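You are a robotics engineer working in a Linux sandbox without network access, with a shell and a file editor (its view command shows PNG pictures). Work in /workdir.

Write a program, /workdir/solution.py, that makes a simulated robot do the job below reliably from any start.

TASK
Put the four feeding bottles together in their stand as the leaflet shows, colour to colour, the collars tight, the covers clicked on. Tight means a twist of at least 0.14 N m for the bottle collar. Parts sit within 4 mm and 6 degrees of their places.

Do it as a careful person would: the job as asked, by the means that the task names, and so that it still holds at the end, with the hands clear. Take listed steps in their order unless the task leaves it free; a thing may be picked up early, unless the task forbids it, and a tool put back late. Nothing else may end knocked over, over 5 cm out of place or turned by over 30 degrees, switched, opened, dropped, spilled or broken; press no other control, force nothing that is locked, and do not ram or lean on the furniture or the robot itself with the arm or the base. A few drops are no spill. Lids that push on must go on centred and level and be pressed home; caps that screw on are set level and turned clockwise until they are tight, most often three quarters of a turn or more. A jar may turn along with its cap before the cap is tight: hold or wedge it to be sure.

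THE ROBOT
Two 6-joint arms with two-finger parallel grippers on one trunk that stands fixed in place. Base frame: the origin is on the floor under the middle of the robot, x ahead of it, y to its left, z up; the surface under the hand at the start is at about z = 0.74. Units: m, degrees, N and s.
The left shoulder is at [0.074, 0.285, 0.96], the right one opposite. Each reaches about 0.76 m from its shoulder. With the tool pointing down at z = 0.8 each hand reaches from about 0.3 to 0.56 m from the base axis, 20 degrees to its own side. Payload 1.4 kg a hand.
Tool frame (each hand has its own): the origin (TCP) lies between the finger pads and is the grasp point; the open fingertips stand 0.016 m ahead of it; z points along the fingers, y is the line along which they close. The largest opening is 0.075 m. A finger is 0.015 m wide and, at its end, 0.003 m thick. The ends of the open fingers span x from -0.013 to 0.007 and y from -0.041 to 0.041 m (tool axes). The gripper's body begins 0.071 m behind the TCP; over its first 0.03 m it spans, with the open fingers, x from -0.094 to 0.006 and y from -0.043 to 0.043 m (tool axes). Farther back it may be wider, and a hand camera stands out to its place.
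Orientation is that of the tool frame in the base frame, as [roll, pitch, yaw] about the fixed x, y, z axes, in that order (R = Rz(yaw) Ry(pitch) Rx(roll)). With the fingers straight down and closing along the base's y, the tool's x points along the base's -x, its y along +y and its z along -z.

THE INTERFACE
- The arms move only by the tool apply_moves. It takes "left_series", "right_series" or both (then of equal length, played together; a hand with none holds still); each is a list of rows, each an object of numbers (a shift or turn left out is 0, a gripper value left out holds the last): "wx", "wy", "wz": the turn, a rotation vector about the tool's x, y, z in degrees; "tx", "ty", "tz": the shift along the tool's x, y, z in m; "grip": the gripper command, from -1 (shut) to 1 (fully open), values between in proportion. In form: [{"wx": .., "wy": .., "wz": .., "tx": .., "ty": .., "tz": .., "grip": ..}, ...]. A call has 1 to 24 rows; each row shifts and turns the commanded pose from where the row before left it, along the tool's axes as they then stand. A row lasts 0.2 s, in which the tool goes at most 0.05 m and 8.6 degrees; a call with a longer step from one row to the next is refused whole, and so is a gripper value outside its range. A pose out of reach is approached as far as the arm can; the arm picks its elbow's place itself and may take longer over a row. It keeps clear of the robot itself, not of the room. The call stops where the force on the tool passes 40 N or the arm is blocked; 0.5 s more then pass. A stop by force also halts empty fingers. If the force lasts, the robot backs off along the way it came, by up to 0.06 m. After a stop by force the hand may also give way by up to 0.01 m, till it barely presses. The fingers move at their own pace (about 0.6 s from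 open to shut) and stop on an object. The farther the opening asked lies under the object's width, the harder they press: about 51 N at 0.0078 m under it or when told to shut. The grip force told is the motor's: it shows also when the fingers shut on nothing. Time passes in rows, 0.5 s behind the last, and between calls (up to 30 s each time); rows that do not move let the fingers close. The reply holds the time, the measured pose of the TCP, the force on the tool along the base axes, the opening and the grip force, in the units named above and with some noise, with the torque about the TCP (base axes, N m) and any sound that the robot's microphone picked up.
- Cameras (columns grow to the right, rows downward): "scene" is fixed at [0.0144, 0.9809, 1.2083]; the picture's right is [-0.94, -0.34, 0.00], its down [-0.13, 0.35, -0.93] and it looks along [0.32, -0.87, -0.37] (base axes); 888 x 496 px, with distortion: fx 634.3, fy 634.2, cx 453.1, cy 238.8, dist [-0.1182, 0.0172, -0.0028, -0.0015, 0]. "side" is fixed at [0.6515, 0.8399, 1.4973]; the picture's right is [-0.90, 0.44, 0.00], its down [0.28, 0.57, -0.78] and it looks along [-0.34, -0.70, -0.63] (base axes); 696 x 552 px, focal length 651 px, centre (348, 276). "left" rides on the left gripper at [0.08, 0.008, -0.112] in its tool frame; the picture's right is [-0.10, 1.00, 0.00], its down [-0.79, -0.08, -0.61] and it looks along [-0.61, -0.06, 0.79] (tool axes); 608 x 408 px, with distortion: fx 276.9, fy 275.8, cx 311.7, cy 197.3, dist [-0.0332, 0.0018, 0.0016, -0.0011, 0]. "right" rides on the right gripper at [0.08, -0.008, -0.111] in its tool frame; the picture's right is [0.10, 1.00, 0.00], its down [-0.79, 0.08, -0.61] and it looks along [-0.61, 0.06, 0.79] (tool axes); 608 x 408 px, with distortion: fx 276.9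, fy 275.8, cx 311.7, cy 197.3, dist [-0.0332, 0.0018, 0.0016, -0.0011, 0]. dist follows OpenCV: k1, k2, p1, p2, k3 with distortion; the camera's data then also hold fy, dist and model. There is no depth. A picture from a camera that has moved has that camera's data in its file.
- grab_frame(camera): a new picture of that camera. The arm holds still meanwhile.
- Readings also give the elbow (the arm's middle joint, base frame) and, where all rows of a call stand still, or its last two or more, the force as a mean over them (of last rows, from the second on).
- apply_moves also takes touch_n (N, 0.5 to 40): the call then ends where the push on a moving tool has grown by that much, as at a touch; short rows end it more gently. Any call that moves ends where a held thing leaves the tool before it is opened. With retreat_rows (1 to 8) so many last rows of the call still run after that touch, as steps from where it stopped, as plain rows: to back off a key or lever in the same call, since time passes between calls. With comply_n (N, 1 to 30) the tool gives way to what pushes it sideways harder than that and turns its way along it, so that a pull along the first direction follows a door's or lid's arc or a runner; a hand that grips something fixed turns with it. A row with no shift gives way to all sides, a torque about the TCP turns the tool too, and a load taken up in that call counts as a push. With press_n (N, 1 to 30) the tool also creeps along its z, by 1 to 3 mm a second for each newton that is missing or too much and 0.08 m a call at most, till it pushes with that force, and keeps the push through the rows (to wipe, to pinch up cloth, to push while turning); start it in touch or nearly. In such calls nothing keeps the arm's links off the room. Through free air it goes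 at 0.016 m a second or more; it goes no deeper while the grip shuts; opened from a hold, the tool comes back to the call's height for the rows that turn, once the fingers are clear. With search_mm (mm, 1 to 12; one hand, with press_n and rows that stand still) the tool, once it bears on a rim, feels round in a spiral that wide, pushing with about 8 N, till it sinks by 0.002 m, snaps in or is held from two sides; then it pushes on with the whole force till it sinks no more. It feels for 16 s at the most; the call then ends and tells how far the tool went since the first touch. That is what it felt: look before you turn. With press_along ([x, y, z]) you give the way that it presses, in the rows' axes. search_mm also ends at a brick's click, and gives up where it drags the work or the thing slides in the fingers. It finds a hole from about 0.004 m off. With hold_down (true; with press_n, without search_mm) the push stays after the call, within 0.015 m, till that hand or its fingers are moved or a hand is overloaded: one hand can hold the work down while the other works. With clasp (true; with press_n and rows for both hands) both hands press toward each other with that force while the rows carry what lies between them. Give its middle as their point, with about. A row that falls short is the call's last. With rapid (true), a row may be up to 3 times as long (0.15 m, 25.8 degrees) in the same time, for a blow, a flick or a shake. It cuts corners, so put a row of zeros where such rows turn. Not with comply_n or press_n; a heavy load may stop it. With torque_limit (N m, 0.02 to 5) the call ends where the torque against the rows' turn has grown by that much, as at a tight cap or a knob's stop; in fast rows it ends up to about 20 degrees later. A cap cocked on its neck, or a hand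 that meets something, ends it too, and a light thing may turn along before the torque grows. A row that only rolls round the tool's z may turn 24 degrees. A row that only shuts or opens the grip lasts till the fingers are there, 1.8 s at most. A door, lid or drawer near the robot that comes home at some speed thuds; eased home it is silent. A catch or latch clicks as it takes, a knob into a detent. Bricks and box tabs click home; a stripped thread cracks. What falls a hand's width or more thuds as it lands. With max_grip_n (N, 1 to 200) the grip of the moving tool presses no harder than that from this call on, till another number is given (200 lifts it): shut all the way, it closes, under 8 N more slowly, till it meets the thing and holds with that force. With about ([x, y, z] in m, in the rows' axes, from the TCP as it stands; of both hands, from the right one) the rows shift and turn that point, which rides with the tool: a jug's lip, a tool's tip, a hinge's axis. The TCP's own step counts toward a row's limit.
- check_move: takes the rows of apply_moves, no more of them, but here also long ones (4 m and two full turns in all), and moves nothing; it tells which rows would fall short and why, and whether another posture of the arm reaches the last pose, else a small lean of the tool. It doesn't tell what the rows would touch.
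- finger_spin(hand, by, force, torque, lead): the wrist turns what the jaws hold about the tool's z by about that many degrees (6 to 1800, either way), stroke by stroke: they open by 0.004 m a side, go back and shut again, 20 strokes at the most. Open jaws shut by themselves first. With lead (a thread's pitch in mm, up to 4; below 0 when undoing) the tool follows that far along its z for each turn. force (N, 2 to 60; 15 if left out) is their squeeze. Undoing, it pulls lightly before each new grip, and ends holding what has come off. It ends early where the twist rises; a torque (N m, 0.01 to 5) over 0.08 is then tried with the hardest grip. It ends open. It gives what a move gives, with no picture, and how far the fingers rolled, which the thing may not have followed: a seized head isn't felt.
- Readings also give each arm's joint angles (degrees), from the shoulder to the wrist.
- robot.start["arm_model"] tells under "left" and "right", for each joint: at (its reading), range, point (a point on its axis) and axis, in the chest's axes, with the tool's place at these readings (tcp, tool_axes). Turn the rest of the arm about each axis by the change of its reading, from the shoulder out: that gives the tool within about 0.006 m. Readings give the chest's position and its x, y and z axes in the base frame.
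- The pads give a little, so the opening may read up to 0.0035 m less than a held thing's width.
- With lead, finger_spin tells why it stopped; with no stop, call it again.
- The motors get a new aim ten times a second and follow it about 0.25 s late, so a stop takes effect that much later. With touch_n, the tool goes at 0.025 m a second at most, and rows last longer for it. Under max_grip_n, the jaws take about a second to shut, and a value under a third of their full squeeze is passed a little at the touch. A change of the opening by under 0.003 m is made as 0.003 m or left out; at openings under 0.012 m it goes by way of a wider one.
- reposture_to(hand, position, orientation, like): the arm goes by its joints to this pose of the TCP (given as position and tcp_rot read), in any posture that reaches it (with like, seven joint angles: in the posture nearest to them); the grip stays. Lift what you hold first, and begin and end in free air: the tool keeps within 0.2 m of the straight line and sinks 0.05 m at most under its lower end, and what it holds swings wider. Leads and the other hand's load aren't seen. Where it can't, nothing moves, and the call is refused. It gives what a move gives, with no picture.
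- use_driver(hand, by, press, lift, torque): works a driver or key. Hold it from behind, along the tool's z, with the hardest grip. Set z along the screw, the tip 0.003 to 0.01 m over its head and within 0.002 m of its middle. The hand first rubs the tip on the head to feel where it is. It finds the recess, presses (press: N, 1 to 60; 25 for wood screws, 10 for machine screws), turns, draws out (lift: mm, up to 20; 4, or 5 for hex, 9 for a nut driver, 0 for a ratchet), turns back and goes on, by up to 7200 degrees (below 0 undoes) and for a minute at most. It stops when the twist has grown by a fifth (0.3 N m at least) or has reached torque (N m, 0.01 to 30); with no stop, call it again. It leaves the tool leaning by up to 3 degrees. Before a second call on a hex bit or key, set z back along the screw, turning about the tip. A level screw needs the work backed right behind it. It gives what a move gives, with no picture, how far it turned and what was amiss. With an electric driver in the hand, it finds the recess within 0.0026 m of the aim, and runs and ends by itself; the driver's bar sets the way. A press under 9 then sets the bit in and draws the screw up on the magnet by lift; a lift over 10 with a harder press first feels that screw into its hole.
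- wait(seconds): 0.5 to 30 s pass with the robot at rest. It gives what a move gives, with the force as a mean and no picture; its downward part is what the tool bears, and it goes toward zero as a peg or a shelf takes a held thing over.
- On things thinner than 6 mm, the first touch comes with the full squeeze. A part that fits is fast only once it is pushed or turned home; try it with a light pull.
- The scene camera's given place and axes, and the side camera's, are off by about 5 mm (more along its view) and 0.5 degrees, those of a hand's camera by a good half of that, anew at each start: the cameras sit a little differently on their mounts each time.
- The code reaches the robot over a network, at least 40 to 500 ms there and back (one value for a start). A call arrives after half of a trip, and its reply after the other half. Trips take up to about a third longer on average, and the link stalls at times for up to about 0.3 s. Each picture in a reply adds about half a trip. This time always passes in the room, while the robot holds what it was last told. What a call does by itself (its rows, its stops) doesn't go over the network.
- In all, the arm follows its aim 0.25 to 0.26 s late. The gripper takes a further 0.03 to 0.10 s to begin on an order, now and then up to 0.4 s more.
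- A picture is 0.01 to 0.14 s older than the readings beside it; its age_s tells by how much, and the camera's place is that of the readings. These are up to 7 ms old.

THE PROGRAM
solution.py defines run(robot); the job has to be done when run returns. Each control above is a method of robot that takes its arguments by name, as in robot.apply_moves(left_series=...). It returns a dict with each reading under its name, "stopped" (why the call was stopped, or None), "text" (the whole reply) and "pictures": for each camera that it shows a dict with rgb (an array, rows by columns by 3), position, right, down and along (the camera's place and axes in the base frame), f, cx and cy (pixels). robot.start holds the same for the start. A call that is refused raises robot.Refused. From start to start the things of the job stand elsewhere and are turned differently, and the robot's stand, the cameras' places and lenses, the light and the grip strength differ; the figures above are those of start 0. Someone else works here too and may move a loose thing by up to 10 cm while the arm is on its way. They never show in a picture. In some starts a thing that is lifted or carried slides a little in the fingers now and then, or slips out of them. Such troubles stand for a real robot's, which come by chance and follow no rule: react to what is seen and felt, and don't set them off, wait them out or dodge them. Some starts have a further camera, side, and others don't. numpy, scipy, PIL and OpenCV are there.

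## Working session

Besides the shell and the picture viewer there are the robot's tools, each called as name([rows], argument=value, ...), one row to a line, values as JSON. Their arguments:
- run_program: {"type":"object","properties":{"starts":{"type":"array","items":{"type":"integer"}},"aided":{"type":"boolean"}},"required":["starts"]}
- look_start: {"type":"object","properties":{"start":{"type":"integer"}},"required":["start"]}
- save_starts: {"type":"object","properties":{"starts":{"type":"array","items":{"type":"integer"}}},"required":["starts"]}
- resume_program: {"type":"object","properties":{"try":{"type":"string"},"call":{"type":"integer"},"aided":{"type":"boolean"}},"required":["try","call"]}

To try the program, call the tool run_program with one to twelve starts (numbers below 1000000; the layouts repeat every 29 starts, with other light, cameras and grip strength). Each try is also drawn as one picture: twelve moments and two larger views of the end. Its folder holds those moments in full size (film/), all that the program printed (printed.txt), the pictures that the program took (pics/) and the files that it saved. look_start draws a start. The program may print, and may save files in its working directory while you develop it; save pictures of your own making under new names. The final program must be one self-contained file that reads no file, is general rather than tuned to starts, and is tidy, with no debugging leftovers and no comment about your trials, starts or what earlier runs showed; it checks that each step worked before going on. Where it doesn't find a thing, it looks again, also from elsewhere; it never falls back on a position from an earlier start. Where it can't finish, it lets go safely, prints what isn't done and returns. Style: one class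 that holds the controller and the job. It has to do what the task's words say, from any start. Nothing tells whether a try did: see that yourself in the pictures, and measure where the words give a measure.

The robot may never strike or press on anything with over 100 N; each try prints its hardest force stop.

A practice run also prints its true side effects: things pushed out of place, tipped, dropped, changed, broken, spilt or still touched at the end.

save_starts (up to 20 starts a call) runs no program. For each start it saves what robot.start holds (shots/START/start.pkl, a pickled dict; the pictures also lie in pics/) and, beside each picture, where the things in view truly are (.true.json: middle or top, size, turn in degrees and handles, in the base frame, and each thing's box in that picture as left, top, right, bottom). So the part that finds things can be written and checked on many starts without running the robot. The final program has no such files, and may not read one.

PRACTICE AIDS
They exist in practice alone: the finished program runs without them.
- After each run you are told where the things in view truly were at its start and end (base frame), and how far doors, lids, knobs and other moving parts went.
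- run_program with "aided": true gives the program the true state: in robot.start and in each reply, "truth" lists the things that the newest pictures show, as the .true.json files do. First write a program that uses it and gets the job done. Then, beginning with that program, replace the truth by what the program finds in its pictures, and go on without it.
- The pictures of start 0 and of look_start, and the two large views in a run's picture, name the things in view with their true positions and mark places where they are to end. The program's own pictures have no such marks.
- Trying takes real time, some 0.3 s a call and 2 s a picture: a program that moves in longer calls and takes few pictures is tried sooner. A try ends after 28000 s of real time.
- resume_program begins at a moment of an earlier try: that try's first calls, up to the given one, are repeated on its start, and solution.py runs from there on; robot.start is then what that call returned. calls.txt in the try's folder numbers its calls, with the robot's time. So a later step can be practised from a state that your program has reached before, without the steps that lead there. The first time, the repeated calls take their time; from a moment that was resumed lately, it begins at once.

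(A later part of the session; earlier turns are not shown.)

```bash
cd /workdir; cat src/d_see.py
```

```text
def finger_corners(gap, side):
    """Corners of the cuts through one finger, in the tool frame."""
    return np.array([[x, side * (gap / 2 + y), z] for z, *span, thick in FINGER for x in span for y in (0, thick)])


def resting_height(kind, axis):
    """How high a part's foot lies over the surface that it rests on."""
    return (PROFILES[kind] @ [norm(axis[:2]), -axis[2]]).max()


class Unfinished(Exception):
    """A step could not be done."""


class BottleJob:
    """The controller and the job."""

    def __init__(self, robot):
        self.robot, self.reply = robot, robot.start
        self.parts, self.posts = [], []
        self.boxes = {"robot": (make_pose([0, 0, 0.8], np.eye(3)), np.array([0.17, 0.44, 0.062]))}
        self.random = np.random.default_rng(0)
        self.state = np.zeros(2 * ARM_SIZE + 6 * 4 * len(PROFILES))
        self.cov = np.diag(np.r_[ARM_SPREAD, ARM_SPREAD, 0 * self.state[2 * ARM_SIZE:]] ** 2)
        self.arms = {}
        for k, hand in enumerate(SIDE):
            index = np.arange(k * ARM_SIZE, (k + 1) * ARM_SIZE)
            tool = shifted(read_pose(self.reply, hand), arm_base(hand))
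            self.arms[hand] = Record(index=index, state=self.state[index[0]:index[-1] + 1], held=None,
                                     mount=np.linalg.inv(tool) @ camera_pose(self.reply["pictures"][hand]),
                                     aim=read_pose(self.reply, hand), looked_from=self.joints(hand))
        for kind in PROFILES:
            for colour in COLOURS:
                at = 2 * ARM_SIZE + 6 * len(self.parts)
                self.parts.append(Record(
                    kind=kind, paint={"vent": "pale blue", "teat": "yellow"}.get(kind, colour),
                    index=np.arange(at, at + 6), foot=self.state[at:at + 3], axis=self.state[at + 3:at + 6],
                    known=False, lost=False, hand=None, stack=None, sightings=0, match=0.0))

    # ------------------------------------------------------------ where things are

    def joints(self, hand):
        return inverse(read_pose(self.reply, hand))

    def tool(self, hand):
        return true_arm(hand, self.arms[hand].state, self.joints(hand))[1]

    def solve(self, hand, pose):
        return joints_for(hand, self.arms[hand].state, pose)

    def gap(self, hand):
        return self.reply[hand + "_finger_gap"]

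    def where(self, part, tool=None):
        """A part's foot and axis in the base frame; those of a held part are kept in the tool frame."""
        if part.hand is None:
            return part.foot.copy(), part.axis.copy()
        tool = self.tool(part.hand) if tool is None else tool
        return tool[:3, :3] @ part.foot + tool[:3, 3], tool[:3, :3] @ part.axis

    def set_part(self, part, foot, axis, spread, lean):
        """Starts a part's estimate afresh, with these spreads of its position and of its axis."""
        part.foot[:], part.axis[:] = foot, unit(axis)
        self.cov[part.index], self.cov[:, part.index] = 0, 0
        self.doubt([part], spread, lean)

    def doubt(self, parts, spread, lean):
        """Allows for a common shift of these parts, and a tilt about the first one's foot."""
        moves = np.zeros((6, len(self.state)))
        for part in parts:
            moves[:3, part.index[:3]] = np.eye(3) * spread
            moves[3:, part.index[:3]] = np.cross(np.eye(3), part.foot - parts[0].foot) * lean
            moves[3:, part.index[3:]] = np.cross(np.eye(3), part.axis) * lean
        self.cov += moves.T @ moves

    # ------------------------------------------------------------ seeing

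    def look(self, hand):
        """Takes a picture with a hand's camera and brings the estimates up to date with it."""
        view = self.open_view(hand, self.robot.grab_frame(camera=hand)["pictures"][hand])
        self.track(view)
        return view

    def open_view(self, hand, picture):
        view, arm = make_view(picture), self.arms[hand]
        view.hand, view.q = hand, inverse(shifted(view.pose @ np.linalg.inv(arm.mount), -arm_base(hand)))
        keep = np.exp(-norm(view.q - arm.looked_from) / (30 * DEG))
        drift, arm.looked_from = arm.index[DRIFT], view.q
        self.state[drift] *= keep
        self.cov[drift] *= keep
        self.cov[:, drift] *= keep
        self.cov[drift, drift] += (1.03 - keep ** 2) * ARM_SPREAD[DRIFT] ** 2
        self.aim(view)
        nudged = self.camera(hand, arm.state + 1e-5 * np.eye(ARM_SIZE), view.q)[1] @ np.linalg.inv(view.pose)
        view.twists = np.c_[nudged[:, :3, 3], rotation_vector(nudged[:, :3, :3])].T / 1e-5
        covered = np.zeros(view.rgb.shape[:2], np.uint8)
        body = np.array([[x, y, z] for x in (-0.094, 0.008) for y in (-0.07, 0.07) for z in (-0.09, -0.064)])
        for corners in [finger_corners(self.gap(hand), side) for side in (1, -1)] + [body]:
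            pixels = project(view, carry(view.tool, corners)).astype(np.int32)
            cv2.fillConvexPoly(covered, cv2.convexHull(pixels), 1)
        margin = int(7 + 3000 * np.sqrt(np.diag(self.cov)[arm.index[MOUNT_SHIFT]].max()))
        view.covered = cv2.dilate(covered, np.ones((margin, margin))) > 0
        return view

    def camera(self, hand, state, q):
        tool = true_arm(hand, state, q)[1]
        return tool, tool @ self.arms[hand].mount @ make_pose(state[..., MOUNT_SHIFT],
                                                              rotation(state[..., MOUNT_TURN]))

    def aim(self, view):
        view.tool, view.pose = self.camera(view.hand, self.arms[view.hand].state, view.q)

    def seen_at(self, view, part):
        return self.where(part, view.tool if part.hand == view.hand else None)

    def middle(self, view, part):
        foot, axis = self.seen_at(view, part)
        return foot + axis * PROFILES[part.kind][-1, 1] / 2

    def visible_outline(self, view, part):
        """The share of a part's outline that nothing hides, and that shows against another paint."""
        line = outline(view, part.kind, *self.seen_at(view, part))
        whole, eye = len(line.mark), view.pose[:3, 3]
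        if part.hand and part.kind == "teat":  # the fingers squash it
            across, middle = view.tool[:3, 1], self.middle(view, part)
            squash = np.clip(1 - (self.gap(part.hand) + 0.0006) / HANDLING["teat"].width, 0, 0.4)
            line.points -= squash * np.outer((line.points - middle) @ across, across)
            line.pixels = project(view, line.points)
        line = subset(line, in_sight(view, line.pixels))
        for other in self.parts:
            if other is part or not other.known or other.lost or not len(line.mark):
                continue
            towards = self.middle(view, other) - eye
            size = norm(PROFILES[other.kind] - [0, PROFILES[other.kind][-1, 1] / 2]).max()
            if norm(np.cross(unit(line.points - eye), towards)).min() > size + 0.004:
                continue
            within, beyond = (ray_hits(other.kind, *self.seen_at(view, other), eye,
                                       rays(view, line.pixels + shift * line.across)) for shift in (-2, 2.5))
            alike = other.paint == part.paint and other.kind != "bottle"
            hidden = (within < line.distance - 0.002) | (beyond < line.distance - 0.012)
            line = subset(line, ~hidden & ~(alike & np.isfinite(beyond) & (line.mark == RIM)))
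        return line, len(line.mark) / max(whole, 1)

    def sensitivity(self, view, part, points, slopes):
        """How picture measures with these slopes at points of a part change with the state."""
        rows = np.zeros((len(points), len(self.state)))
        arm, (foot, axis) = self.arms[view.hand], self.seen_at(view, part)
        rows[:, arm.index] = -np.c_[slopes, np.cross(points, slopes)] @ view.twists
        frame = np.eye(3)
        if part.hand:
            rows[:, arm.index[:MOUNT_SHIFT.start]] = 0
            frame = view.tool[:3, :3]
        rows[:, part.index] = np.c_[slopes @ frame, np.cross(np.cross(points - foot, slopes), axis) @ frame]
        return rows

    def centre_on(self, view, parts):
        """Shifts the estimates till the parts' outlines lie on their paint, as a start for the edge fit."""
        cov = self.cov.copy()

        def forecast(part):
            point = self.middle(view, part)
            rows = self.sensitivity(view, part, np.array([point, point]), pixel_slopes(view, point))
            return project(view, point), rows, rows @ cov @ rows.T + 1.2 ** 2 * np.eye(2)

        for _ in range(3):
            matches = []
            for part in parts:
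                pixel, _, spread = forecast(part)
                window = int(min(50, 3.5 * np.sqrt(np.linalg.eigvalsh(spread)[1])))
                if window > 5 and (window < 20 or part.kind not in ("vent", "teat")):
                    line = self.visible_outline(view, part)[0]
                    shift, score = best_shift(view.paint[part.paint], line, window)
                    if score > 0.45 and line.painted.sum() > 14:
                        matches.append((score, part, pixel + shift))
            for _, part, found in sorted(matches, key=lambda match: -match[0]):
                pixel, rows, spread = forecast(part)
                if (found - pixel) @ np.linalg.solve(spread, found - pixel) < 20:
                    gain = cov @ rows.T @ np.linalg.inv(spread)
                    self.state += gain @ (found - pixel)
                    cov -= gain @ rows @ cov
                    self.aim(view)
            if not matches:
                break

    def fit_edges(self, view, parts, prior, cov, reaches):
        """An iterated Kalman update from the parts' edges. Returns the new covariance."""
        posterior = cov
        for reach in reaches:
            size = len(prior)
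            normal = np.zeros((size + 1, size + 1))
            for part in parts:
                line, part.share = self.visible_outline(view, part)
                part.shown, part.match, part.support = line.painted.sum(), 0.0, 0
                if part.shown < 8:
                    continue
                offset, weight = find_edges(view, line, part.paint, reach)
                close = (weight > 0) & (np.abs(offset) < max(reach - 1, 1.2))
                part.match = close[line.painted].mean()
                part.support = close.sum() - 2 * (~close & line.painted).sum()
                if part.match < 0.45:
                    continue
                weight *= np.where(line.painted, 1, 0.4) / (1 + (offset / (0.4 * reach)) ** 2)
                weight *= min(1, 25 / weight.sum()) / 0.45 ** 2
                rows = self.sensitivity(view, part, line.points, line.slopes)
                rows = np.c_[rows, offset + rows @ (self.state - prior)]
                swell = 0.25 ** 2 + (0.00015 * view.focal[0] / line.distance.mean()) ** 2
                common = weight @ rows  # a swelling of the whole outline tells nothing
                normal += (rows.T * weight) @ rows - np.outer(common, common) / (weight.sum() + 1 / swell)
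            posterior = np.linalg.solve(np.eye(size) + cov @ normal[:size, :size], cov)
            self.state[:] = prior + posterior @ normal[:size, size]
            for part in self.parts:
                part.axis[:] = unit(part.axis)
            self.aim(view)
        return (posterior + posterior.T) / 2

    def track(self, view):
        parts = []
        for part in self.parts:
            part.match, part.shown, part.share = 0.0, 0, 0.0
            if part.known and not part.lost and part.hand in (None, view.hand):
                local = (self.middle(view, part) - view.pose[:3, 3]) @ view.pose[:3, :3]
                if norm(local) < 0.62 and local[2] > 0.5 * norm(local):
                    parts.append(part)
        prior = self.state.copy()
        self.centre_on(view, parts)
        self.cov = self.fit_edges(view, parts, prior, self.cov, (4, 3, 2, 2))
        for part in parts:
            part.sightings += part.match > 0.6 and part.share > 0.4

    def unexplained_blobs(self, view, paint):
        """Patches of a paint over the table that belong to no known part."""
        mask = ((view.paint[paint] > 0.5) & ~view.covered).astype(np.uint8)
        for part in self.parts:
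            if part.known and not part.lost and (part.paint == paint or part.kind == "bottle"):
                pixels = outline(view, part.kind, *self.seen_at(view, part)).pixels
                if len(pixels) > 2 and part.kind == "vent":
                    for pixel in pixels:
                        cv2.circle(mask, tuple(pixel.astype(int)), 3, 0, -1)
                    foot, axis = self.seen_at(view, part)
                    for radius, height in PROFILES["vent"][1:5]:
                        point = foot + height * axis
                        size = int(radius * view.focal[0] / norm(point - view.pose[:3, 3]))
                        cv2.circle(mask, tuple(project(view, point).astype(int)), size, 0, -1)
                elif len(pixels) > 2 and part.paint == paint:
                    hull = cv2.convexHull(pixels.astype(np.int32))
                    cv2.fillConvexPoly(mask, hull, 0)
                    cv2.polylines(mask, [hull], True, 0, 5)
        _, labels, stats, centres = cv2.connectedComponentsWithStats(mask)
        for (*_, width, height, area), centre in zip(stats[1:], centres[1:]):
            point = at_height(view, centre, TABLE + 0.02)
            distance = norm(point - view.pose[:3, 3])
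            if (area * (distance / view.focal[0]) ** 2 > 0.018 ** 2 and area > 40 and distance < 0.58
                    and 0.1 < point[0] < 0.95 and abs(point[1]) < 0.9):
                yield centre, max(width, height), mask

    def discover(self, view, fallen=False):
        """Searches a view for the parts whose place is not known; with fallen, in every resting pose."""
        for paint in dict.fromkeys(part.paint for part in self.parts):
            for _ in range(3):
                if not any(part.paint == paint and (part.lost or not part.known) for part in self.parts):
                    break
                if not any(self.identify(view, paint, *blob, fallen) for blob in self.unexplained_blobs(view, paint)):
                    break

    def identify(self, view, paint, centre, size, mask, fallen):
        """Tries the shapes of that paint on a blob, and takes the best one if it is a missing part."""
        missing = [part for part in self.parts if part.paint == paint and (part.lost or not part.known)]
        spare, saved = missing[0], self.state.copy()
        probe = Record(**vars(spare))
        probe.hand = None
        image = view.paint[paint] * cv2.dilate(mask, np.ones((3, 3)))
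        guesses = []
        for kind in dict.fromkeys(part.kind for part in self.parts if part.paint == paint):
            wanted = fallen and any(part.kind == kind for part in missing)
            for tilt in RESTING_TILTS[kind][:None if wanted else 1]:
                for azimuth in range(0, 360, 15) if 0 < tilt < 180 else [0]:
                    axis = np.sin(tilt * DEG) * heading(azimuth * DEG) + np.cos(tilt * DEG) * UP
                    middle = axis * PAINTED_MIDDLE[kind]
                    height = TABLE + (kind != "ring") * resting_height(kind, axis) + middle[2]
                    line = outline(view, kind, at_height(view, centre, height) - middle, axis)
                    shift, score = best_shift(image, line, min(40, size // 2 + 2))
                    guesses.append((score, kind, at_height(view, centre + shift, height) - middle, axis))
        best = None
        for score, probe.kind, foot, axis in sorted(guesses, key=lambda guess: -guess[0])[:4]:
            if score > 0.3:
                probe.foot[:], probe.axis[:] = foot, axis
                cov, lying = np.zeros_like(self.cov), abs(axis[2]) < 0.9
                cov[probe.index, probe.index] = np.array([0.01, 0.01] + [0.003 * lying] + [0.15 * lying] * 2
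                                                         + [0.05 * lying]) ** 2
                self.fit_edges(view, [probe], self.state.copy(), cov, (4, 3, 2, 2))
                if probe.match > 0.72 and probe.share > 0.6 and probe.support > (best[0] if best else 12):
                    best = probe.support, probe.kind, probe.foot.copy(), probe.axis.copy(), lying
        self.state[:] = saved
        choices = [part for part in missing if best and part.kind == best[1]]
        if not choices:
            return False
        _, _, foot, axis, lying = best
        part = min(choices, key=lambda choice: norm(choice.foot - foot))
        part.known, part.lost, part.hand, part.sightings = True, False, None, 0
        self.set_part(part, foot, axis, [0.05, 0.05, 0.003 if lying else 0.0001],
                      np.array([[0.06], [0.06], [0.2]]) * lying)
        self.cov = self.fit_edges(view, [part], self.state.copy(), self.cov, (2, 2))
        return True
```

```bash
cd /workdir; cat src/e_move.py src/f_survey.py src/g_plan.py
```

```text
    # ------------------------------------------------------------ keeping clear

    def balls(self, hand, q, gap, load=None):
        """Balls (x, y, z, radius) that fill the arm, the hand and a held part, for each set of joint angles."""
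        points, tool = true_arm(hand, self.arms[hand].state, q)
        local = [HAND]
        for z, near, far, thick in FINGER:
            radius = thick / 2
            for x in np.linspace(near + radius, far - radius, 3 if z > -0.05 else 4):
                local.append([[x, side * (gap / 2 + radius), z, radius] for side in (1, -1)])
        if load:
            for radius, low, high in HULLS[load.kind]:
                heights = np.linspace(low, high, 2 + int((high - low) / max(radius, 0.012)))
                heights = np.clip(heights, min(low + radius * 0.6, high), max(high - radius * 0.6, low))
                local.append([[*(load.foot + height * load.axis), radius * 1.1] for height in heights])
        local = np.concatenate(local)
        shares = np.array([[0, 1, 0, 0], [0, 0.67, 0.33, 0], [0, 0.33, 0.67, 0], [0, 0, 1, 0], [0, 0, 0.4, 0.6]])
        centres = np.concatenate([carry(tool, local[:, :3]), shares @ points], -2)
        return centres, np.r_[local[:, 3], np.full(len(shares), 0.045)]

    def clearance(self, hand, q, gap, load=None, skip=()):
        """The least distance of the arm from everything else, for each set of joint angles."""
        centres, radii = self.balls(hand, q, gap, load)
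        low, high = centres.min((0, 1)) - 0.12, centres.max((0, 1)) + 0.12
        room = centres[..., 2] - TABLE + 0.003  # the table's height is known better than the rest
        things = [(part.kind, part.foot, part.axis) for part in self.parts
                  if part.known and not part.hand and not any(part is other for other in skip)]
        for kind, foot, axis in things + self.posts:
            if (low - 0.06 < foot).all() and (foot < high + 0.06).all():
                near = norm(centres - foot) < 0.2
                offsets = centres[near] - foot
                along = offsets @ axis
                out = norm(offsets - along[:, None] * axis)
                for radius, start, end in HULLS[kind]:
                    beyond = np.stack([out - radius, np.maximum(start - along, along - end)], -1)
                    room[near] = np.minimum(room[near], outside_by(beyond))
        for pose, half in self.boxes.values():
            room = np.minimum(room, outside_by(np.abs((centres - pose[:3, 3]) @ pose[:3, :3]) - half))
        other = next(name for name in SIDE if name != hand)
        others, sizes = self.balls(other, self.joints(other), self.gap(other))
        for centre, size in zip(others, sizes):
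            if size > 0.01 and (low < centre).all() and (centre < high).all():
                room = np.minimum(room, norm(centres - centre) - size - 0.01)
        return (room - radii).min(-1)

    def costs(self, hand, poses, ways, gap, skip=()):
        """How awkward each pose is, with the straight way out of it; infinite where it can't be used."""
        cost = np.full(poses.shape[:-2], np.inf)
        rough = inverse(shifted(poses, -arm_base(hand)))
        usable = ((rough > JOINT_LOW - 5 * DEG) & (rough < JOINT_HIGH + 5 * DEG)).all(-1) & (poses[..., 2, 2] < 0.2)
        ways = np.broadcast_to(ways, cost.shape + (3,))[usable]
        path = shifted(poses[usable][:, None], np.array([[0], [0.2], [0.55], [1]]) * ways[:, None])
        if len(path):
            q = self.solve(hand, path)
            margin = np.minimum(q - JOINT_LOW, JOINT_HIGH - q).min(1)
            each = 2 * np.exp(-margin / (6 * DEG)).sum(1) + 0.3 * np.abs(q[:, 0, 4])
            each[margin.min(1) < 1.5 * DEG] = np.inf
            for k, weight in enumerate((1.0, 0.7, 0.7, 0.7)):
                left = np.isfinite(each)
                if left.any():
                    room = self.clearance(hand, q[left, k], gap, skip=skip)
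                    each[left] += np.where(room > 0.002, weight * (3 * np.exp(-room / 0.004)
                                                                   + 0.5 * np.exp(-room / 0.015)), np.inf)
            cost[usable] = each
        return cost

    def route(self, hand, goal):
        """Joint angles to pass on a free way to the goal."""
        start, load, gap = self.joints(hand), self.arms[hand].held, self.gap(hand)
        ends = self.clearance(hand, np.array([start, goal]), gap, load)

        def safety(path):
            """The share of the wanted margin that a path keeps; near its ends less margin is wanted."""
            q = np.concatenate([np.linspace(a, b, 2 + int(np.abs(b - a).max() / (2.5 * DEG)))
                                for a, b in zip(path, path[1:])])
            tcp, room = forward(q)[1][:, :3, 3], self.clearance(hand, q, gap, load)
            away = norm(tcp - tcp[[0, -1], None])
            shares = (room + 0.003 - np.minimum(ends, 0.01)[:, None]) / (0.3 * away + 1e-6)
            return np.maximum(shares.max(0), room / 0.03).min()

        def raised(q, rise):
            pose = forward(q)[1]
            pose = shifted(pose, rise * (UP - 0.4 * heading(q[0])))
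            return np.clip(inverse(pose), JOINT_LOW, JOINT_HIGH)

        paths = [[start, raised(start, up), raised(goal, down), goal]
                 for up in (0, 0.05, 0.1, 0.16, 0.22) for down in (0, 0.05, 0.1, 0.16, 0.22)]
        for _ in range(150):
            path = paths[self.random.integers(25)]
            via = raised((start + goal) / 2 + self.random.normal(0, 15 * DEG, 6), self.random.uniform(0, 0.25))
            paths.append(path[:2] + [via] + path[2:])
        best, safest = 0.15, None
        for tried, path in enumerate(sorted(paths, key=lambda path: norm(np.diff(path, axis=0)).sum())):
            share = safety(path)
            if share > best:
                best, safest = share, path
            if best > 1 - tried / 150:
                break
        if safest is None:
            raise Unfinished(f"the {hand} arm has no free way")
        return safest

    # ------------------------------------------------------------ moving

    def call(self, name, **arguments):
        self.reply = getattr(self.robot, name)(**arguments)
        return self.reply["stopped"]

    def play(self, hand, poses, **options):
        """Moves through poses given as readings. Returns why the robot stopped early, if it did."""
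        arm = self.arms[hand]
        poses = np.concatenate([[arm.aim]] + [steps_between(start, end, 0.048, 8.3 * DEG)
                                              for start, end in zip([arm.aim, *poses], poses)])
        steps = np.linalg.inv(poses[:-1]) @ poses[1:]
        rows = [dict(zip(("tx", "ty", "tz", "wx", "wy", "wz"), row.tolist()))
                for row in np.c_[steps[:, :3, 3], rotation_vector(steps[:, :3, :3]) / DEG]]
        if norm(steps[-1, :3, 3]) > 0.012:
            rows.append({"tx": 0.0})  # time for the arm to catch up
        for first in range(0, len(rows), 24):
            if self.call("apply_moves", **{hand + "_series": rows[first:first + 24]}, **options):
                break
        # Friction scatters the arm round its aim, so a small miss counts only in part.
        reached = read_pose(self.reply, hand)
        small = norm((reached - poses[-1])[:3, 3]) < 0.005 and not self.reply["stopped"]
        arm.aim = between(poses[-1], reached, 0.5 if small else 1.0)
        return self.reply["stopped"]

    def glide(self, hand, pose, step=0.025, **options):
        """Moves straight to a true pose."""
        goal = forward(self.solve(hand, pose))[1]
        return self.play(hand, steps_between(self.arms[hand].aim, goal, step, 6 * DEG), **options)

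    def miss(self, hand, pose, point=PINCH):
        """How far a point of the tool is from where that pose has it, and by what angle the tool is off."""
        tool = self.tool(hand)
        return (pose - tool)[:3] @ np.r_[point, 1], norm(rotation_vector(pose[:3, :3] @ tool[:3, :3].T))

    def settle(self, hand, pose, within=0.001, point=PINCH):
        """Repeats a straight move till the soft joints have got there."""
        for _ in range(7):
            shift, angle = self.miss(hand, pose, point)
            if norm(shift) < within and angle < 0.5 * DEG + 5 * within:
                break
            if self.glide(hand, pose):
                raise Unfinished(f"the {hand} arm met something: {self.reply['stopped']}")

    def travel(self, hand, q):
        """Goes to these joint angles by a free way."""
        path = self.route(hand, q)
        path[0] = inverse(self.arms[hand].aim)
        poses = []
        for start, goal in zip(path, path[1:]):
            fine = forward(np.linspace(start, goal, 200))[1]
            steps = np.linalg.inv(fine[:-1]) @ fine[1:]
            rows = np.cumsum(np.maximum(norm(steps[:, :3, 3]) / 0.042,
                                        norm(rotation_vector(steps[:, :3, :3])) / (7.5 * DEG)))
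            if rows[-1] > 0.01:
                count = int(rows[-1]) + 1
                poses.extend(fine[1:][np.searchsorted(rows, np.arange(1, count + 1) / count * rows[-1] - 1e-9)])
        if poses and self.play(hand, poses):
            raise Unfinished(f"the {hand} arm met something: {self.reply['stopped']}")

    def set_gap(self, hand, gap, force=200):
        grip = float(np.clip(2 * gap / FULL_GAP - 1, -1, 1))
        self.call("apply_moves", **{hand + "_series": [{"grip": grip}]}, max_grip_n=force)

    def park(self, hand):
        q = inverse(tool_pose([0.16, 0.22 * SIDE[hand], 0.06], 55 * SIDE[hand], 10))
        if norm(q - self.joints(hand)) > 10 * DEG:
            self.travel(hand, q)

    def make_room(self, hand):
        """Parks the other arm."""
        self.park(next(name for name in SIDE if name != hand))

    # ------------------------------------------------------------ searching

    def viewpoint(self, hand, target, azimuth, tilt, distance):
        """The tool pose from which the hand's camera has the target just above the fingers."""
        pose = tool_pose(target, azimuth, tilt)
        eye = self.arms[hand].mount[:3, 3] + distance * np.array([-np.sin(18 * DEG), 0, np.cos(18 * DEG)])
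        return shifted(pose, -pose[..., :3, :3] @ eye)

    def survey(self):
        """Looks over the whole table with each hand in turn."""
        views = []
        for hand, side in SIDE.items():
            self.make_room(hand)
            for x, y, azimuth, tilt, distance in SURVEY:
                pose = self.viewpoint(hand, [x, side * y, TABLE], side * azimuth, tilt, distance)
                self.travel(hand, inverse(shifted(pose, -arm_base(hand))))
                views.append(self.look(hand))
                self.discover(views[-1])
        return views

    # ------------------------------------------------------------ planning

    def grasps(self, hand, part, foot, axis, way=None, leans=slice(None)):
        """For each angle between tool and part, the best tool pose that holds it there, and its cost.

        The hand comes along the given way, or else along its fingers.
        """
        how = HANDLING[part.kind]
        rot = axes_round(axis) @ turn(2, SPINS) @ turn(1, np.pi - LEANS)[:, None]
        poses = make_pose(foot + how.height * axis - rot @ PINCH, rot)
        ways = -STANDOFF * rot[leans, :, :, 2] if way is None else way
        cost = np.full(rot.shape[:2], np.inf)
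        cost[leans] = self.costs(hand, poses[leans], ways, how.opening, () if foot is part.foot else [part])
        return poses[np.arange(len(LEANS)), cost.argmin(1)], cost.min(1)

    def free_spots(self, part, near):
        """Places on the table, with the part's usual resting axis, the roomiest and nearest first."""
        spots = np.array([[x, y, TABLE + 0.01] for x in np.arange(0.27, 0.66, 0.03)
                          for y in np.arange(-0.54, 0.55, 0.03)])
        room = np.full(len(spots), 0.12)
        for other in self.parts:
            if other.known and other is not part:
                for share in (0, 1):
                    end = other.foot + share * PROFILES[other.kind][-1, 1] * other.axis
                    size = {"ring": 0.075, "bottle": 0.05}.get(other.kind, 0.025)
                    room = np.minimum(room, norm((spots - end)[:, :2]) - size)
        for pose, half in self.boxes.values():
            room = np.minimum(room, outside_by(np.abs((spots - pose[:3, 3]) @ pose[:3, :3]) - half))
        tilt = RESTING_TILTS[part.kind][0] * DEG
        merit = room - 0.25 * norm((spots - near)[:, :2])
        merit[room < (0.06 if tilt else 0.04)] = -np.inf
        while np.isfinite(merit.max()):
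            spot = spots[merit.argmax()] * [1, 1, 0]
            merit[norm((spots - spot)[:, :2]) < 0.05] = -np.inf
            for azimuth in np.arange(-120, 121, 40) * DEG if tilt else [0.0]:
                axis = np.sin(tilt) * heading(azimuth) + np.cos(tilt) * UP
                yield spot + (TABLE + resting_height(part.kind, axis)) * UP - 0.05 * axis * [1, 1, 0], axis

    def plan(self, part, seat):
        """How to bring a part to its seat: cost, hand, pose to pick it in, and a spot to set it down on the way."""
        how = HANDLING[part.kind]
        awkward = ((LEANS / DEG - how.lean) / 50) ** 2
        awkward = np.minimum(awkward, 0.5 + awkward[::-1])
        picks = {hand: self.grasps(hand, part, part.foot, part.axis) for hand in SIDE}
        fits = {hand: self.grasps(hand, part, seat, UP, how.drop * UP)[1] + awkward for hand in SIDE}
        best = Record(cost=np.inf)
        for hand, (poses, cost) in picks.items():
            total = cost + fits[hand]
            if total.min() < best.cost:
                best = Record(cost=total.min(), hand=hand, pose=poses[total.argmin()], spot=None)
        least = sum(min(cost.min() for cost in costs) for costs in ([pick[1] for pick in picks.values()],
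                                                                    fits.values()))
        taker = min(SIDE, key=lambda hand: fits[hand].min())
        giver = min(SIDE, key=lambda hand: picks[hand][1].min())
        near = np.array([0.38, 0.12 * (SIDE[taker] + SIDE[giver]), TABLE])
        for tried, spot in enumerate(self.free_spots(part, near)):
            if best.cost <= least + DETOUR + 3 * RESTING_COST + tried / 20 or not np.isfinite(least):
                break
            onward = min((self.grasps(hand, part, *spot, leans=np.isfinite(cost))[1] + cost).min()
                         for hand, cost in fits.items())
            for hand, (poses, cost) in picks.items():
                if DETOUR + onward + cost.min() < best.cost:
                    total = DETOUR + onward + cost + self.grasps(hand, part, *spot, leans=np.isfinite(cost))[1]
                    if total.min() < best.cost:
                        best = Record(cost=total.min(), hand=hand, pose=poses[total.argmin()], spot=spot)
        return best
```

```bash
cd /workdir; cat lib/dev.py lib/devtools.py lib/exp.py; cat solution.py; cat tools/ed.py tools/lg.sh tools/mont.py tools/top.py
```

```text
from devtools import *
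import time,traceback,re
class Wrap:
    def __init__(s,robot,n=0): s.r=robot;s.start=robot.start;s.n=n;s.f=open('log.txt','a');s.truth=None;s.t=0
    def log(s,*a): print(*a,file=s.f,flush=True)
    def __getattr__(s,name):
        if name=='Refused': return s.r.Refused
        def f(**k):
            r=getattr(s.r,name)(**k);s.n+=1
            if r.get('truth'): s.truth=r['truth']
            if 'time_s' in r:
                s.t=r['time_s'];hs=[h for h in SIDE if h+'_series' in k or k.get('hand')==h] or list(SIDE)
                o=' '.join('%s=%s'%(a,len(b) if a.endswith('series') else np.round(b,4) if not isinstance(b,str) else b) for a,b in k.items())
                s.log('  #%d %.1f %s'%(s.n,s.t,o if name=='apply_moves' else name+' '+o),*['%s %s F%s T%s g%.1f/%.0f'%(r[h+'_position'],r[h+'_tcp_rot'],r[h+'_force'],r[h+'_torque'],r[h+'_finger_gap']*1e3,r[h+'_gripper_force']) for h in hs],
                   *[l for l in r['text'].split('\n') if not re.match('time_s|left_|right_|chest|truth|.*joints allow',l)],*([a+'='+str(b) for a,b in r.items() if not re.match('time_s|left_|right_|chest|truth|text|pictures|stopped|.*joints allow',a)]))
            return r
        return f
class Dev(BottleJob):
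    keep=True
    def __init__(s,robot):
        super().__init__(Wrap(robot));s.npic=0;s.log=s.robot.log;os.makedirs('d',exist_ok=True);s.tag=''
    def open_view(s,hand,pic):
        if s.keep: pickle.dump(dict(cam=hand,tag=s.tag,pic=pic,r={k:v for k,v in s.reply.items() if k not in('pictures','text','truth')},job=s.pack() if s.keep>1 else None),open('d/%03d.pkl'%s.npic,'wb'))
        return super().open_view(hand,pic)
    def look(s,hand):
        v=super().look(hand);cv2.imwrite('d/%03d.jpg'%s.npic,overlay(s,v,2)[:620],[1,85])
        s.log('  look %d #%d %s'%(s.npic,s.robot.n,hand),' '.join('%s%s%d'%(p.kind[:3],p.paint[0],p.match*100) for p in s.parts if p.known and p.shown>=8));s.npic+=1;return v
    def film(s,tag,cams=('side',)):
        for c in cams:
            if c in s.robot.start['pictures'] or 1:
                try: r=s.robot.grab_frame(camera=c)
                except Exception: continue
                cv2.imwrite('d/%s_%s.jpg'%(tag,c),np.asarray(r['pictures'][c]['rgb'])[...,::-1])
    def pack(s):
        ix=lambda p:None if p is None else [q is p for q in s.parts].index(True)
        enc=lambda v:('part',ix(v)) if any(v is q for q in s.parts) else v
        return dict(state=s.state.copy(),cov=s.cov.astype(np.float32),parts=[{k:enc(v) for k,v in vars(p).items() if k not in('foot','axis')} for p in s.parts],
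            arms={h:{k:enc(v) for k,v in vars(a).items() if k!='state'} for h,a in s.arms.items()},posts=s.posts,boxes=s.boxes,n=s.robot.n,npic=s.npic,
            extra={k:getattr(s,k) for k in getattr(s,'EXTRA',()) if hasattr(s,k)})
    def unpack(s,d):
        dec=lambda v:s.parts[v[1]] if isinstance(v,tuple) and v and isinstance(v[0],str) and v[0]=='part' else v
        s.state[:]=d['state'];s.cov=d['cov'].astype(float);s.posts=d['posts'];s.boxes=d['boxes'];s.robot.n=d['n'];s.npic=d['npic']
        for p,v in zip(s.parts,d['parts']): vars(p).update({k:dec(x) for k,x in v.items()})
        for h,v in d['arms'].items(): vars(s.arms[h]).update({k:dec(x) for k,x in v.items()})
        vars(s).update(d['extra'])
    def save(s,name):
        d=s.pack();d['cov']=s.cov.copy();pickle.dump(d,open('ck_%s.pkl'%name,'wb'));s.log('CHECKPOINT',name,s.robot.n)
    def get(s,kind,paint=None,near=None):
        c=[p for p in s.parts if p.kind==kind and p.known and paint in(None,p.paint)]
        return c[0] if near is None else min(c,key=lambda p:norm((p.foot+p.axis*PROFILES[kind][-1,1]/2)[:2]-near))
def guarded(J,f):
    try: f()
    except BaseException:
        J.log(traceback.format_exc());J.save('crash');raise
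def startno(): return int(re.search(r'start(\d+)',os.getcwd()).group(1))
def resumed(robot,path):
    import copy
    st=pickle.load(open('/workdir/shots/0/start.pkl','rb'));real=robot.start
    class R:
        start=st;Refused=robot.Refused
        def __getattr__(s,n): return getattr(robot,n)
    J=Dev(R());J.unpack(pickle.load(open(path,'rb')));J.reply=real
    if 'time_s' not in real: J.call('wait',seconds=0.5)
    if not all('aim' in a for a in pickle.load(open(path,'rb'))['arms'].values()):
        for h in SIDE: J.arms[h].aim=read_pose(J.reply,h)
    return J
import os
os.environ.setdefault('OPENBLAS_NUM_THREADS','1')
from job import *
import pickle,json,glob
cv2.setNumThreads(1)
np.set_printoptions(suppress=True,linewidth=200,precision=2)
KN={'feeding bottle':'bottle','vent tube':'vent','latex teat':'teat','bottle collar':'collar','teat cover':'cover','bottle stand':'stand'}
def things(s):
    T={}
    for f in sorted(glob.glob(f'/workdir/shots/{s%29}/pics/*.true.json')):
        for t in json.load(open(f))['things']: T[(t['name'],tuple(t['centre']))]=t
    return list(T.values())
def overlay(J,view,k=1.5):
    im=cv2.resize(np.clip(view.rgb,0,255).astype(np.uint8)[...,::-1],None,fx=k,fy=k,interpolation=cv2.INTER_CUBIC)
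    cs,_=cv2.findContours(view.covered.astype(np.uint8),cv2.RETR_EXTERNAL,cv2.CHAIN_APPROX_SIMPLE)
    cv2.polylines(im,[(c*k).astype(np.int32) for c in cs],True,(120,120,0),1)
    for p in J.parts:
        if p.known and not p.lost and p.hand in(None,view.hand):
            l,sh=J.visible_outline(view,p)
            col=(0,255,0) if p.match>.6 else (0,0,255)
            for u in l.pixels: cv2.circle(im,tuple(np.round((u+.5)*k-.5).astype(int)),1 if k>1.6 else 0,col,-1)
            if len(l.pixels)>4: cv2.putText(im,'%s%d'%(p.kind[:3],p.match*100),tuple((l.pixels.mean(0)*k).astype(int)-[18,0]),0,.4,(255,255,255),1)
    return im
def compare(J,T):
    """estimated centres against the truth, after a rigid fit in the plane"""
    A=[];B=[];names=[];miss=[]
    for t in T:
        k=KN.get(t['name'])
        c=[p for p in J.parts if p.kind==k and p.known]
        if not c: continue
        m=[p.foot+p.axis*PROFILES[k][-1,1]/2 for p in c];i=np.argmin(norm(np.array(m)-t['centre']))
        if norm(m[i]-t['centre'])>.035: miss.append(k);continue
        A.append(m[i]);B.append(t['centre']);names.append(k)
    A=np.array(A);B=np.array(B);a=(A-A.mean(0))[:,:2]@[1,1j];b=(B-B.mean(0))[:,:2]@[1,1j];r=(b*a.conj()).sum();r/=abs(r)
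    e=np.abs(a*r-b)*1e3
    return 'shift %s turn %.2f err %s'%((B.mean(0)-A.mean(0))*1e3,np.angle(r)/DEG,' '.join('%s%.1f'%(n[0],v) for n,v in zip(names,e)))+' miss %s'%miss
def armtext(J,h):
    s=J.arms[h].state;sd=np.sqrt(np.diag(J.cov))[J.arms[h].index]
    return '%s base %s %s off %s give %s mount %s %s sd mount %s off %s'%(h,s[0:3]*1e3,s[3:6]/DEG,s[OFFSET]/DEG,s[GIVE],s[MOUNT_SHIFT]*1e3,s[MOUNT_TURN]/DEG,sd[MOUNT_SHIFT]*1e3,sd[OFFSET]/DEG)
from dev import *
def placing(J,h,part,foot,axis,way):
    T=fitting(J,part,J.tool(h),foot,axis);R=rotation(SPINS[:,None]*axis);P=make_pose(foot-R@foot,R)@T
    c=J.costs(h,P,-STANDOFF*P[:,:3,2] if way is None else way,HANDLING[part.kind].opening,[part]);J.log('placing',c.min());return P[c.argmin()]
def fetch(J,part,goal):
    while 1:
        p=J.plan(part,goal());J.log('PLAN',part.kind,p.cost,p.hand,p.spot,p.pose[:3,2]);h=p.hand;pick(J,h,part,p.pose)
        if p.spot is None: return h,placing(J,h,part,goal(),UP,HANDLING[part.kind].drop*UP)
        T=placing(J,h,part,*p.spot,None);J.travel(h,J.solve(h,shifted(T,.03*UP)));J.look(h);T=fitting(J,part,T,*p.spot)
        J.glide(h,shifted(T,.008*UP));J.glide(h,shifted(T,-.001*UP),.004,touch_n=12);release(J,h,part)
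def aligned(pose,foot0,axis0,foot,axis):
    R=swing_onto(axis0,axis);return make_pose(foot-R@foot0,R)@pose
def pick(J,h,part,pose):
    how=HANDLING[part.kind];f0,a0=J.where(part);J.make_room(h)
    J.travel(h,J.solve(h,shifted(pose,-STANDOFF*pose[:3,2])));J.set_gap(h,how.opening)
    J.doubt([part],[.003,.003,0],0);J.look(h)
    T=aligned(pose,f0,a0,*J.where(part));J.settle(h,shifted(T,-.025*T[:3,2]),.003);J.look(h)
    T=aligned(pose,f0,a0,*J.where(part));J.glide(h,shifted(T,-.004*T[:3,2]),.008);J.log('miss',J.miss(h,T)[0]*1e3);J.settle(h,T,.0015);J.log('miss',J.miss(h,T)[0]*1e3)
    J.set_gap(h,0,how.force);t=np.linalg.inv(J.tool(h));foot=t[:3,:3]@part.foot+t[:3,3];axis=t[:3,:3]@part.axis
    J.log('grasped',foot*1e3,axis*100);foot[1]=axis[1]=0;part.hand=h;J.arms[h].held=part;J.set_part(part,foot,axis,[.002,.001,.002],np.array([[.01],[.03],[.01]]))
    J.glide(h,shifted(J.tool(h),.03*UP));J.look(h);J.log('held',part.foot*1e3,part.axis*100)
def fitting(J,part,pose,foot,axis=UP): return aligned(pose,*J.where(part,pose),foot,axis)
def hover(J,h,part,pose,goal,stack,heights):
    T=fitting(J,part,pose,goal()+heights[0]*UP);J.travel(h,J.solve(h,T))
    for z in heights:
        J.settle(h,fitting(J,part,pose,goal()+z*UP),.003,part.foot)
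        J.doubt([part],[.001,.0003,.001],np.array([[.003],[.015],[.003]]));J.doubt(stack,[.0005,.0005,0],0);J.look(h);J.log('held',part.foot*1e3,part.axis*100,'goal',goal()*1e3,'at',J.where(part)[0]*1e3)
    T=fitting(J,part,pose,goal()+z*UP);J.settle(h,T,.001,part.foot);J.log('miss',J.miss(h,T,part.foot)[0]*1e3)
def release(J,h,part,foot=None):
    f,a=J.where(part);how=HANDLING[part.kind];J.set_gap(h,how.opening);part.hand=None;J.arms[h].held=None
    J.log('released at',f*1e3,a*100)
    if foot is None:
        t=RESTING_TILTS[part.kind][0]*DEG;a=unit(a*[1,1,0])*np.sin(t)+np.cos(t)*UP;f[2]=TABLE+resting_height(part.kind,a);J.set_part(part,f,a,[.004,.004,.0005],np.array([[.005],[.005],[.1]])*(t>0))
    else: J.set_part(part,foot,UP,[.003,.003,.004],.06)
    T=J.tool(h);J.glide(h,shifted(T,-.05*T[:3,2]));J.look(h);show(J,part)
def show(J,*parts):
    for p in parts: J.log('SHOW',p.kind,p.foot*1e3,p.axis*100,'match',round(p.match,2),'sd',np.sqrt(np.diag(J.cov)[p.index])*1e3)
def truth(J,*names):
    for t in J.robot.truth or []:
        if KN.get(t['name']) in names: J.log('TRUTH',*[v for k,v in t.items() if k not in('box',)]) if t['centre'][2]>.805 or 'stand' in t['name'] else 0
def spun(pose,foot,angles,axis=UP):
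    R=rotation(np.asarray(angles)[...,None]*axis);return make_pose(foot-R@foot,R)@pose
def sweep(J,h,pose,foot,gap,skip):
    ang=np.arange(-240,241,5)*DEG;q=J.solve(h,spun(pose,foot,ang));ok=(np.minimum(q-JOINT_LOW,JOINT_HIGH-q).min(1)>3*DEG)&(J.clearance(h,q,gap,skip=skip)>.003)
    lo=hi=48
    while lo>0 and ok[lo-1]: lo-=1
    while hi<96 and ok[hi+1]: hi+=1
    return ang[lo],ang[hi]
def spin(J,h,foot,angle,rate=7,**k):
    n=int(abs(angle)/(rate*DEG))+1;T=J.tool(h);P=spun(T,foot,np.arange(0,n+1)/n*angle);P=forward(J.solve(h,P))[1];J.arms[h].aim=P[0];return J.play(h,P[1:],**k)
KJ=np.array([80,80,80,10,10,10.])
def bearing(J,h,poses,point,push):
    q=J.solve(h,poses);z=lambda q:(forward(q)[1]@np.r_[point,1])[...,2]
    dz=(z(q[:,None]+1e-6*np.eye(6))-z(q)[:,None])/1e-6
    return q,q-np.reshape(push,(-1,1))*dz/KJ
def push_through(J,h,poses,point,push,**k):
    q,qc=bearing(J,h,poses,point,push);P=forward(qc)[1];st=J.play(h,P,**k)
    if not st: J.arms[h].aim=P[-1]
    J.log('   dev',(J.joints(h)-q[-1])/DEG,'ff',(qc-q)[-1]/DEG,'miss',J.miss(h,poses[-1],point)[0]*1e3);return st
import sys;sys.path.insert(0,'/workdir/lib')
from exp import *
import exp
exp.KJ[:]=1/(1/exp.KJ+JOINT_GIVE)
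def run(robot):
    J=resumed(robot,'/workdir/runs/020_start0/ck_cover_over.pkl');guarded(J,lambda:go(J))
def go(J):
    b=J.get('bottle','green');c=J.get('collar','green');h='right';cv=J.get('cover','green');goal=lambda:b.foot+.1115*UP
    B=J.tool(h);J.glide(h,fitting(J,cv,B,goal()+.010*UP),.006)
    T=fitting(J,cv,B,goal()+.010*UP)
    for P in (3,6,0): push_through(J,h,np.array([T]*2),cv.foot.copy(),[P]*2);J.log('at',P,(J.where(cv)[0]-goal())*1e3,J.where(cv)[1]*100)
    release(J,h,cv,J.where(cv)[0]);show(J,c,b);J.park(h);h='left';J.set_gap(h,0,20)
    tip=np.array([.002,0,.016]);T=tool_pose(goal()+.061*UP,-22,10);T=shifted(T,-T[:3,:3]@tip)
    J.travel(h,J.solve(h,shifted(T,.04*UP)));J.look(h);show(J,cv,c);T=tool_pose(cv.foot+.051*UP,-22,10);T=shifted(T,-T[:3,:3]@tip);J.settle(h,shifted(T,.005*UP),.0015);J.glide(h,T);J.save('press')
    for P in (3,6,9,12,14,16,18,20,23,26,29,24,18,12,6,0):
        st=push_through(J,h,np.array([T]*2),tip,[P]*2)
        if st: break
    J.glide(h,shifted(T,.04*UP));J.doubt([cv],.002,.02);J.look(h);show(J,cv,c)
def sub(f,a,b,n=1):
    f='/workdir/'+f; s=open(f).read(); assert a in s,(f,a); open(f,'w').write(s.replace(a,b) if n==0 else s.replace(a,b,n))
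#!/bin/bash
# short log: lg.sh run [from] [to]
sed -E 's/(left|right)_series/\1/g; s/, /,/g; s/ +/ /g; s/max_grip_n/G/' /workdir/runs/$1/log.txt | sed -n "${2:-1},${3:-\$}p" | cut -c1-${W:-230}
import sys,cv2,numpy as np
def mont(ims,cols,w=None):
    if w: ims=[cv2.resize(i,(w,int(i.shape[0]*w/i.shape[1])),interpolation=cv2.INTER_AREA if w<i.shape[1] else cv2.INTER_CUBIC) for i in ims]
    W=max(i.shape[1] for i in ims);rows=[]
    for k in range(0,len(ims),cols):
        o=np.zeros((max(i.shape[0] for i in ims[k:k+cols]),cols*W,3),np.uint8)
        for j,i in enumerate(ims[k:k+cols]): o[:i.shape[0],j*W:j*W+i.shape[1]]=i
        rows.append(o)
    return np.vstack(rows)
if __name__=='__main__':
    # mont.py out cols width [crop=x0,y0,x1,y1] files
    out,cols,w=sys.argv[1],int(sys.argv[2]),int(sys.argv[3]);ims=[];c=None
    for f in sys.argv[4:]:
        if f.startswith('crop='): c=list(map(int,f[5:].split(','))) if f[5:] else None;continue
        i=cv2.imread(f)
        if c: i=i[c[1]:c[3],c[0]:c[2]]
        i=mont([i],1,w);t=f[-14:-4];cv2.putText(i,t,(4,14),0,0.45,(0,0,0),3);cv2.putText(i,t,(4,14),0,0.45,(0,255,255),1);ims.append(i)
    cv2.imwrite(out,mont(ims,cols))
import sys;sys.path.insert(0,'/workdir/lib');sys.path.insert(0,'/workdir/tools')
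from dev import *
from mont import mont
R=[]
for s in range(29):
    t=[t for t in things(s) if 'stand' in t['name']][0];c=np.array(t['centre']);d=heading(t['yaw']*DEG)
    r=[min(norm((c+k*d-arm_base(h))[:2]) for h in SIDE) for k in(-.135,-.045,.045,.135)];R.append('%d:%.0f/%d'%(s,max(r)*1e3,t['yaw']))
print(*R)
os.chdir('/tmp');ims=[]
def load(s,run='006'):
    class Rb: start=pickle.load(open(f'/workdir/shots/{s%29}/start.pkl','rb'))
    J=Dev(Rb());J.keep=0;J.unpack(pickle.load(open(f'/workdir/runs/{run}_start{s}/ck_survey.pkl','rb')));V=[]
    for f in sorted(glob.glob(f'/workdir/runs/{run}_start{s}/d/*.pkl')):
        d=pickle.load(open(f,'rb'));J.reply=d['r'];v=J.open_view(d['cam'],d['pic']);J.track(v);V.append(v)
    return J,V
for s in range(10):
    J,V=load(s);x,y=np.meshgrid(np.arange(1.0,.1,-.005),np.arange(.8,-.8,-.005),indexing='ij');P=np.stack([x,y,0*x+TABLE+.004],-1)
    tot=np.zeros(x.shape+(3,));n=np.zeros(x.shape)+.3
    for v in V:
        px=project(v,P);ok=in_sight(v,px)&(unit(P-v.pose[:3,3])@v.pose[:3,2]>.5);n+=ok
        tot[...,2]+=ok*sample(v.paint['white'],px);tot[...,1]+=ok*sample(v.paint['mint'],px);tot[...,0]+=ok*.3
    ims.append((255*tot/n[...,None]).astype(np.uint8))
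cv2.imwrite('/workdir/v/a.jpg',mont(ims,4))
```

View /workdir/start0/pics/000_side.png

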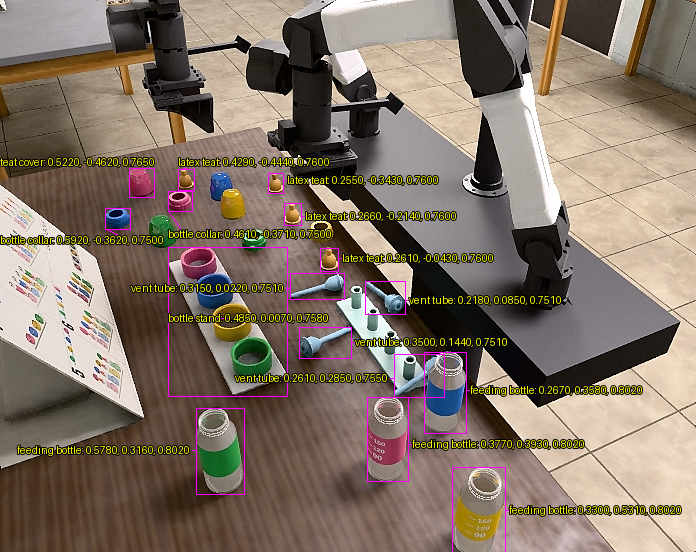

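View /workdir/start0/pics/000_scene.png

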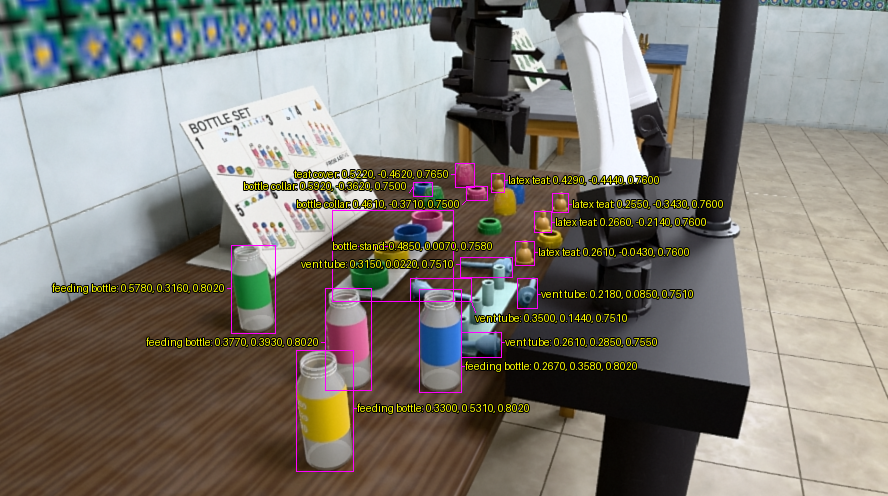

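```bash
cd /workdir; ls runs; ls runs/019_start0 runs/012_start0 | head -60; ls shots | wc -l; ls shots/0/pics; free -m
```

```text
003_start0
004_start0
004_start3
004_start8
005_start0
006_start0
006_start1
006_start2
006_start3
006_start4
006_start5
006_start6
006_start7
006_start8
006_start9
007_start0
008_start0
009_start0
010_start0
011_start0
012_start0
013_start0
014_start0
015_start0
016_start0
017_start0
018_start0
019_start0
020_start0
021_start0
022_start0
runs/012_start0:
calls.txt
ck_teat.pkl
ck_teat_in.pkl
ck_vent.pkl
ck_vent_in.pkl
d
film
film.png
log.txt
pics
printed.txt
solution.py

runs/019_start0:
calls.txt
d
film
film.png
log.txt
pics
printed.txt
solution.py
29
000_left.json
000_left.png
000_left.true.json
000_right.json
000_right.png
000_right.true.json
000_scene.json
000_scene.png
000_scene.true.json
000_side.json
000_side.png
000_side.true.json
               total        used        free      shared  buff/cache   available
Mem:            3984         350        3495          13         361        3634
Swap:              0           0           0
```

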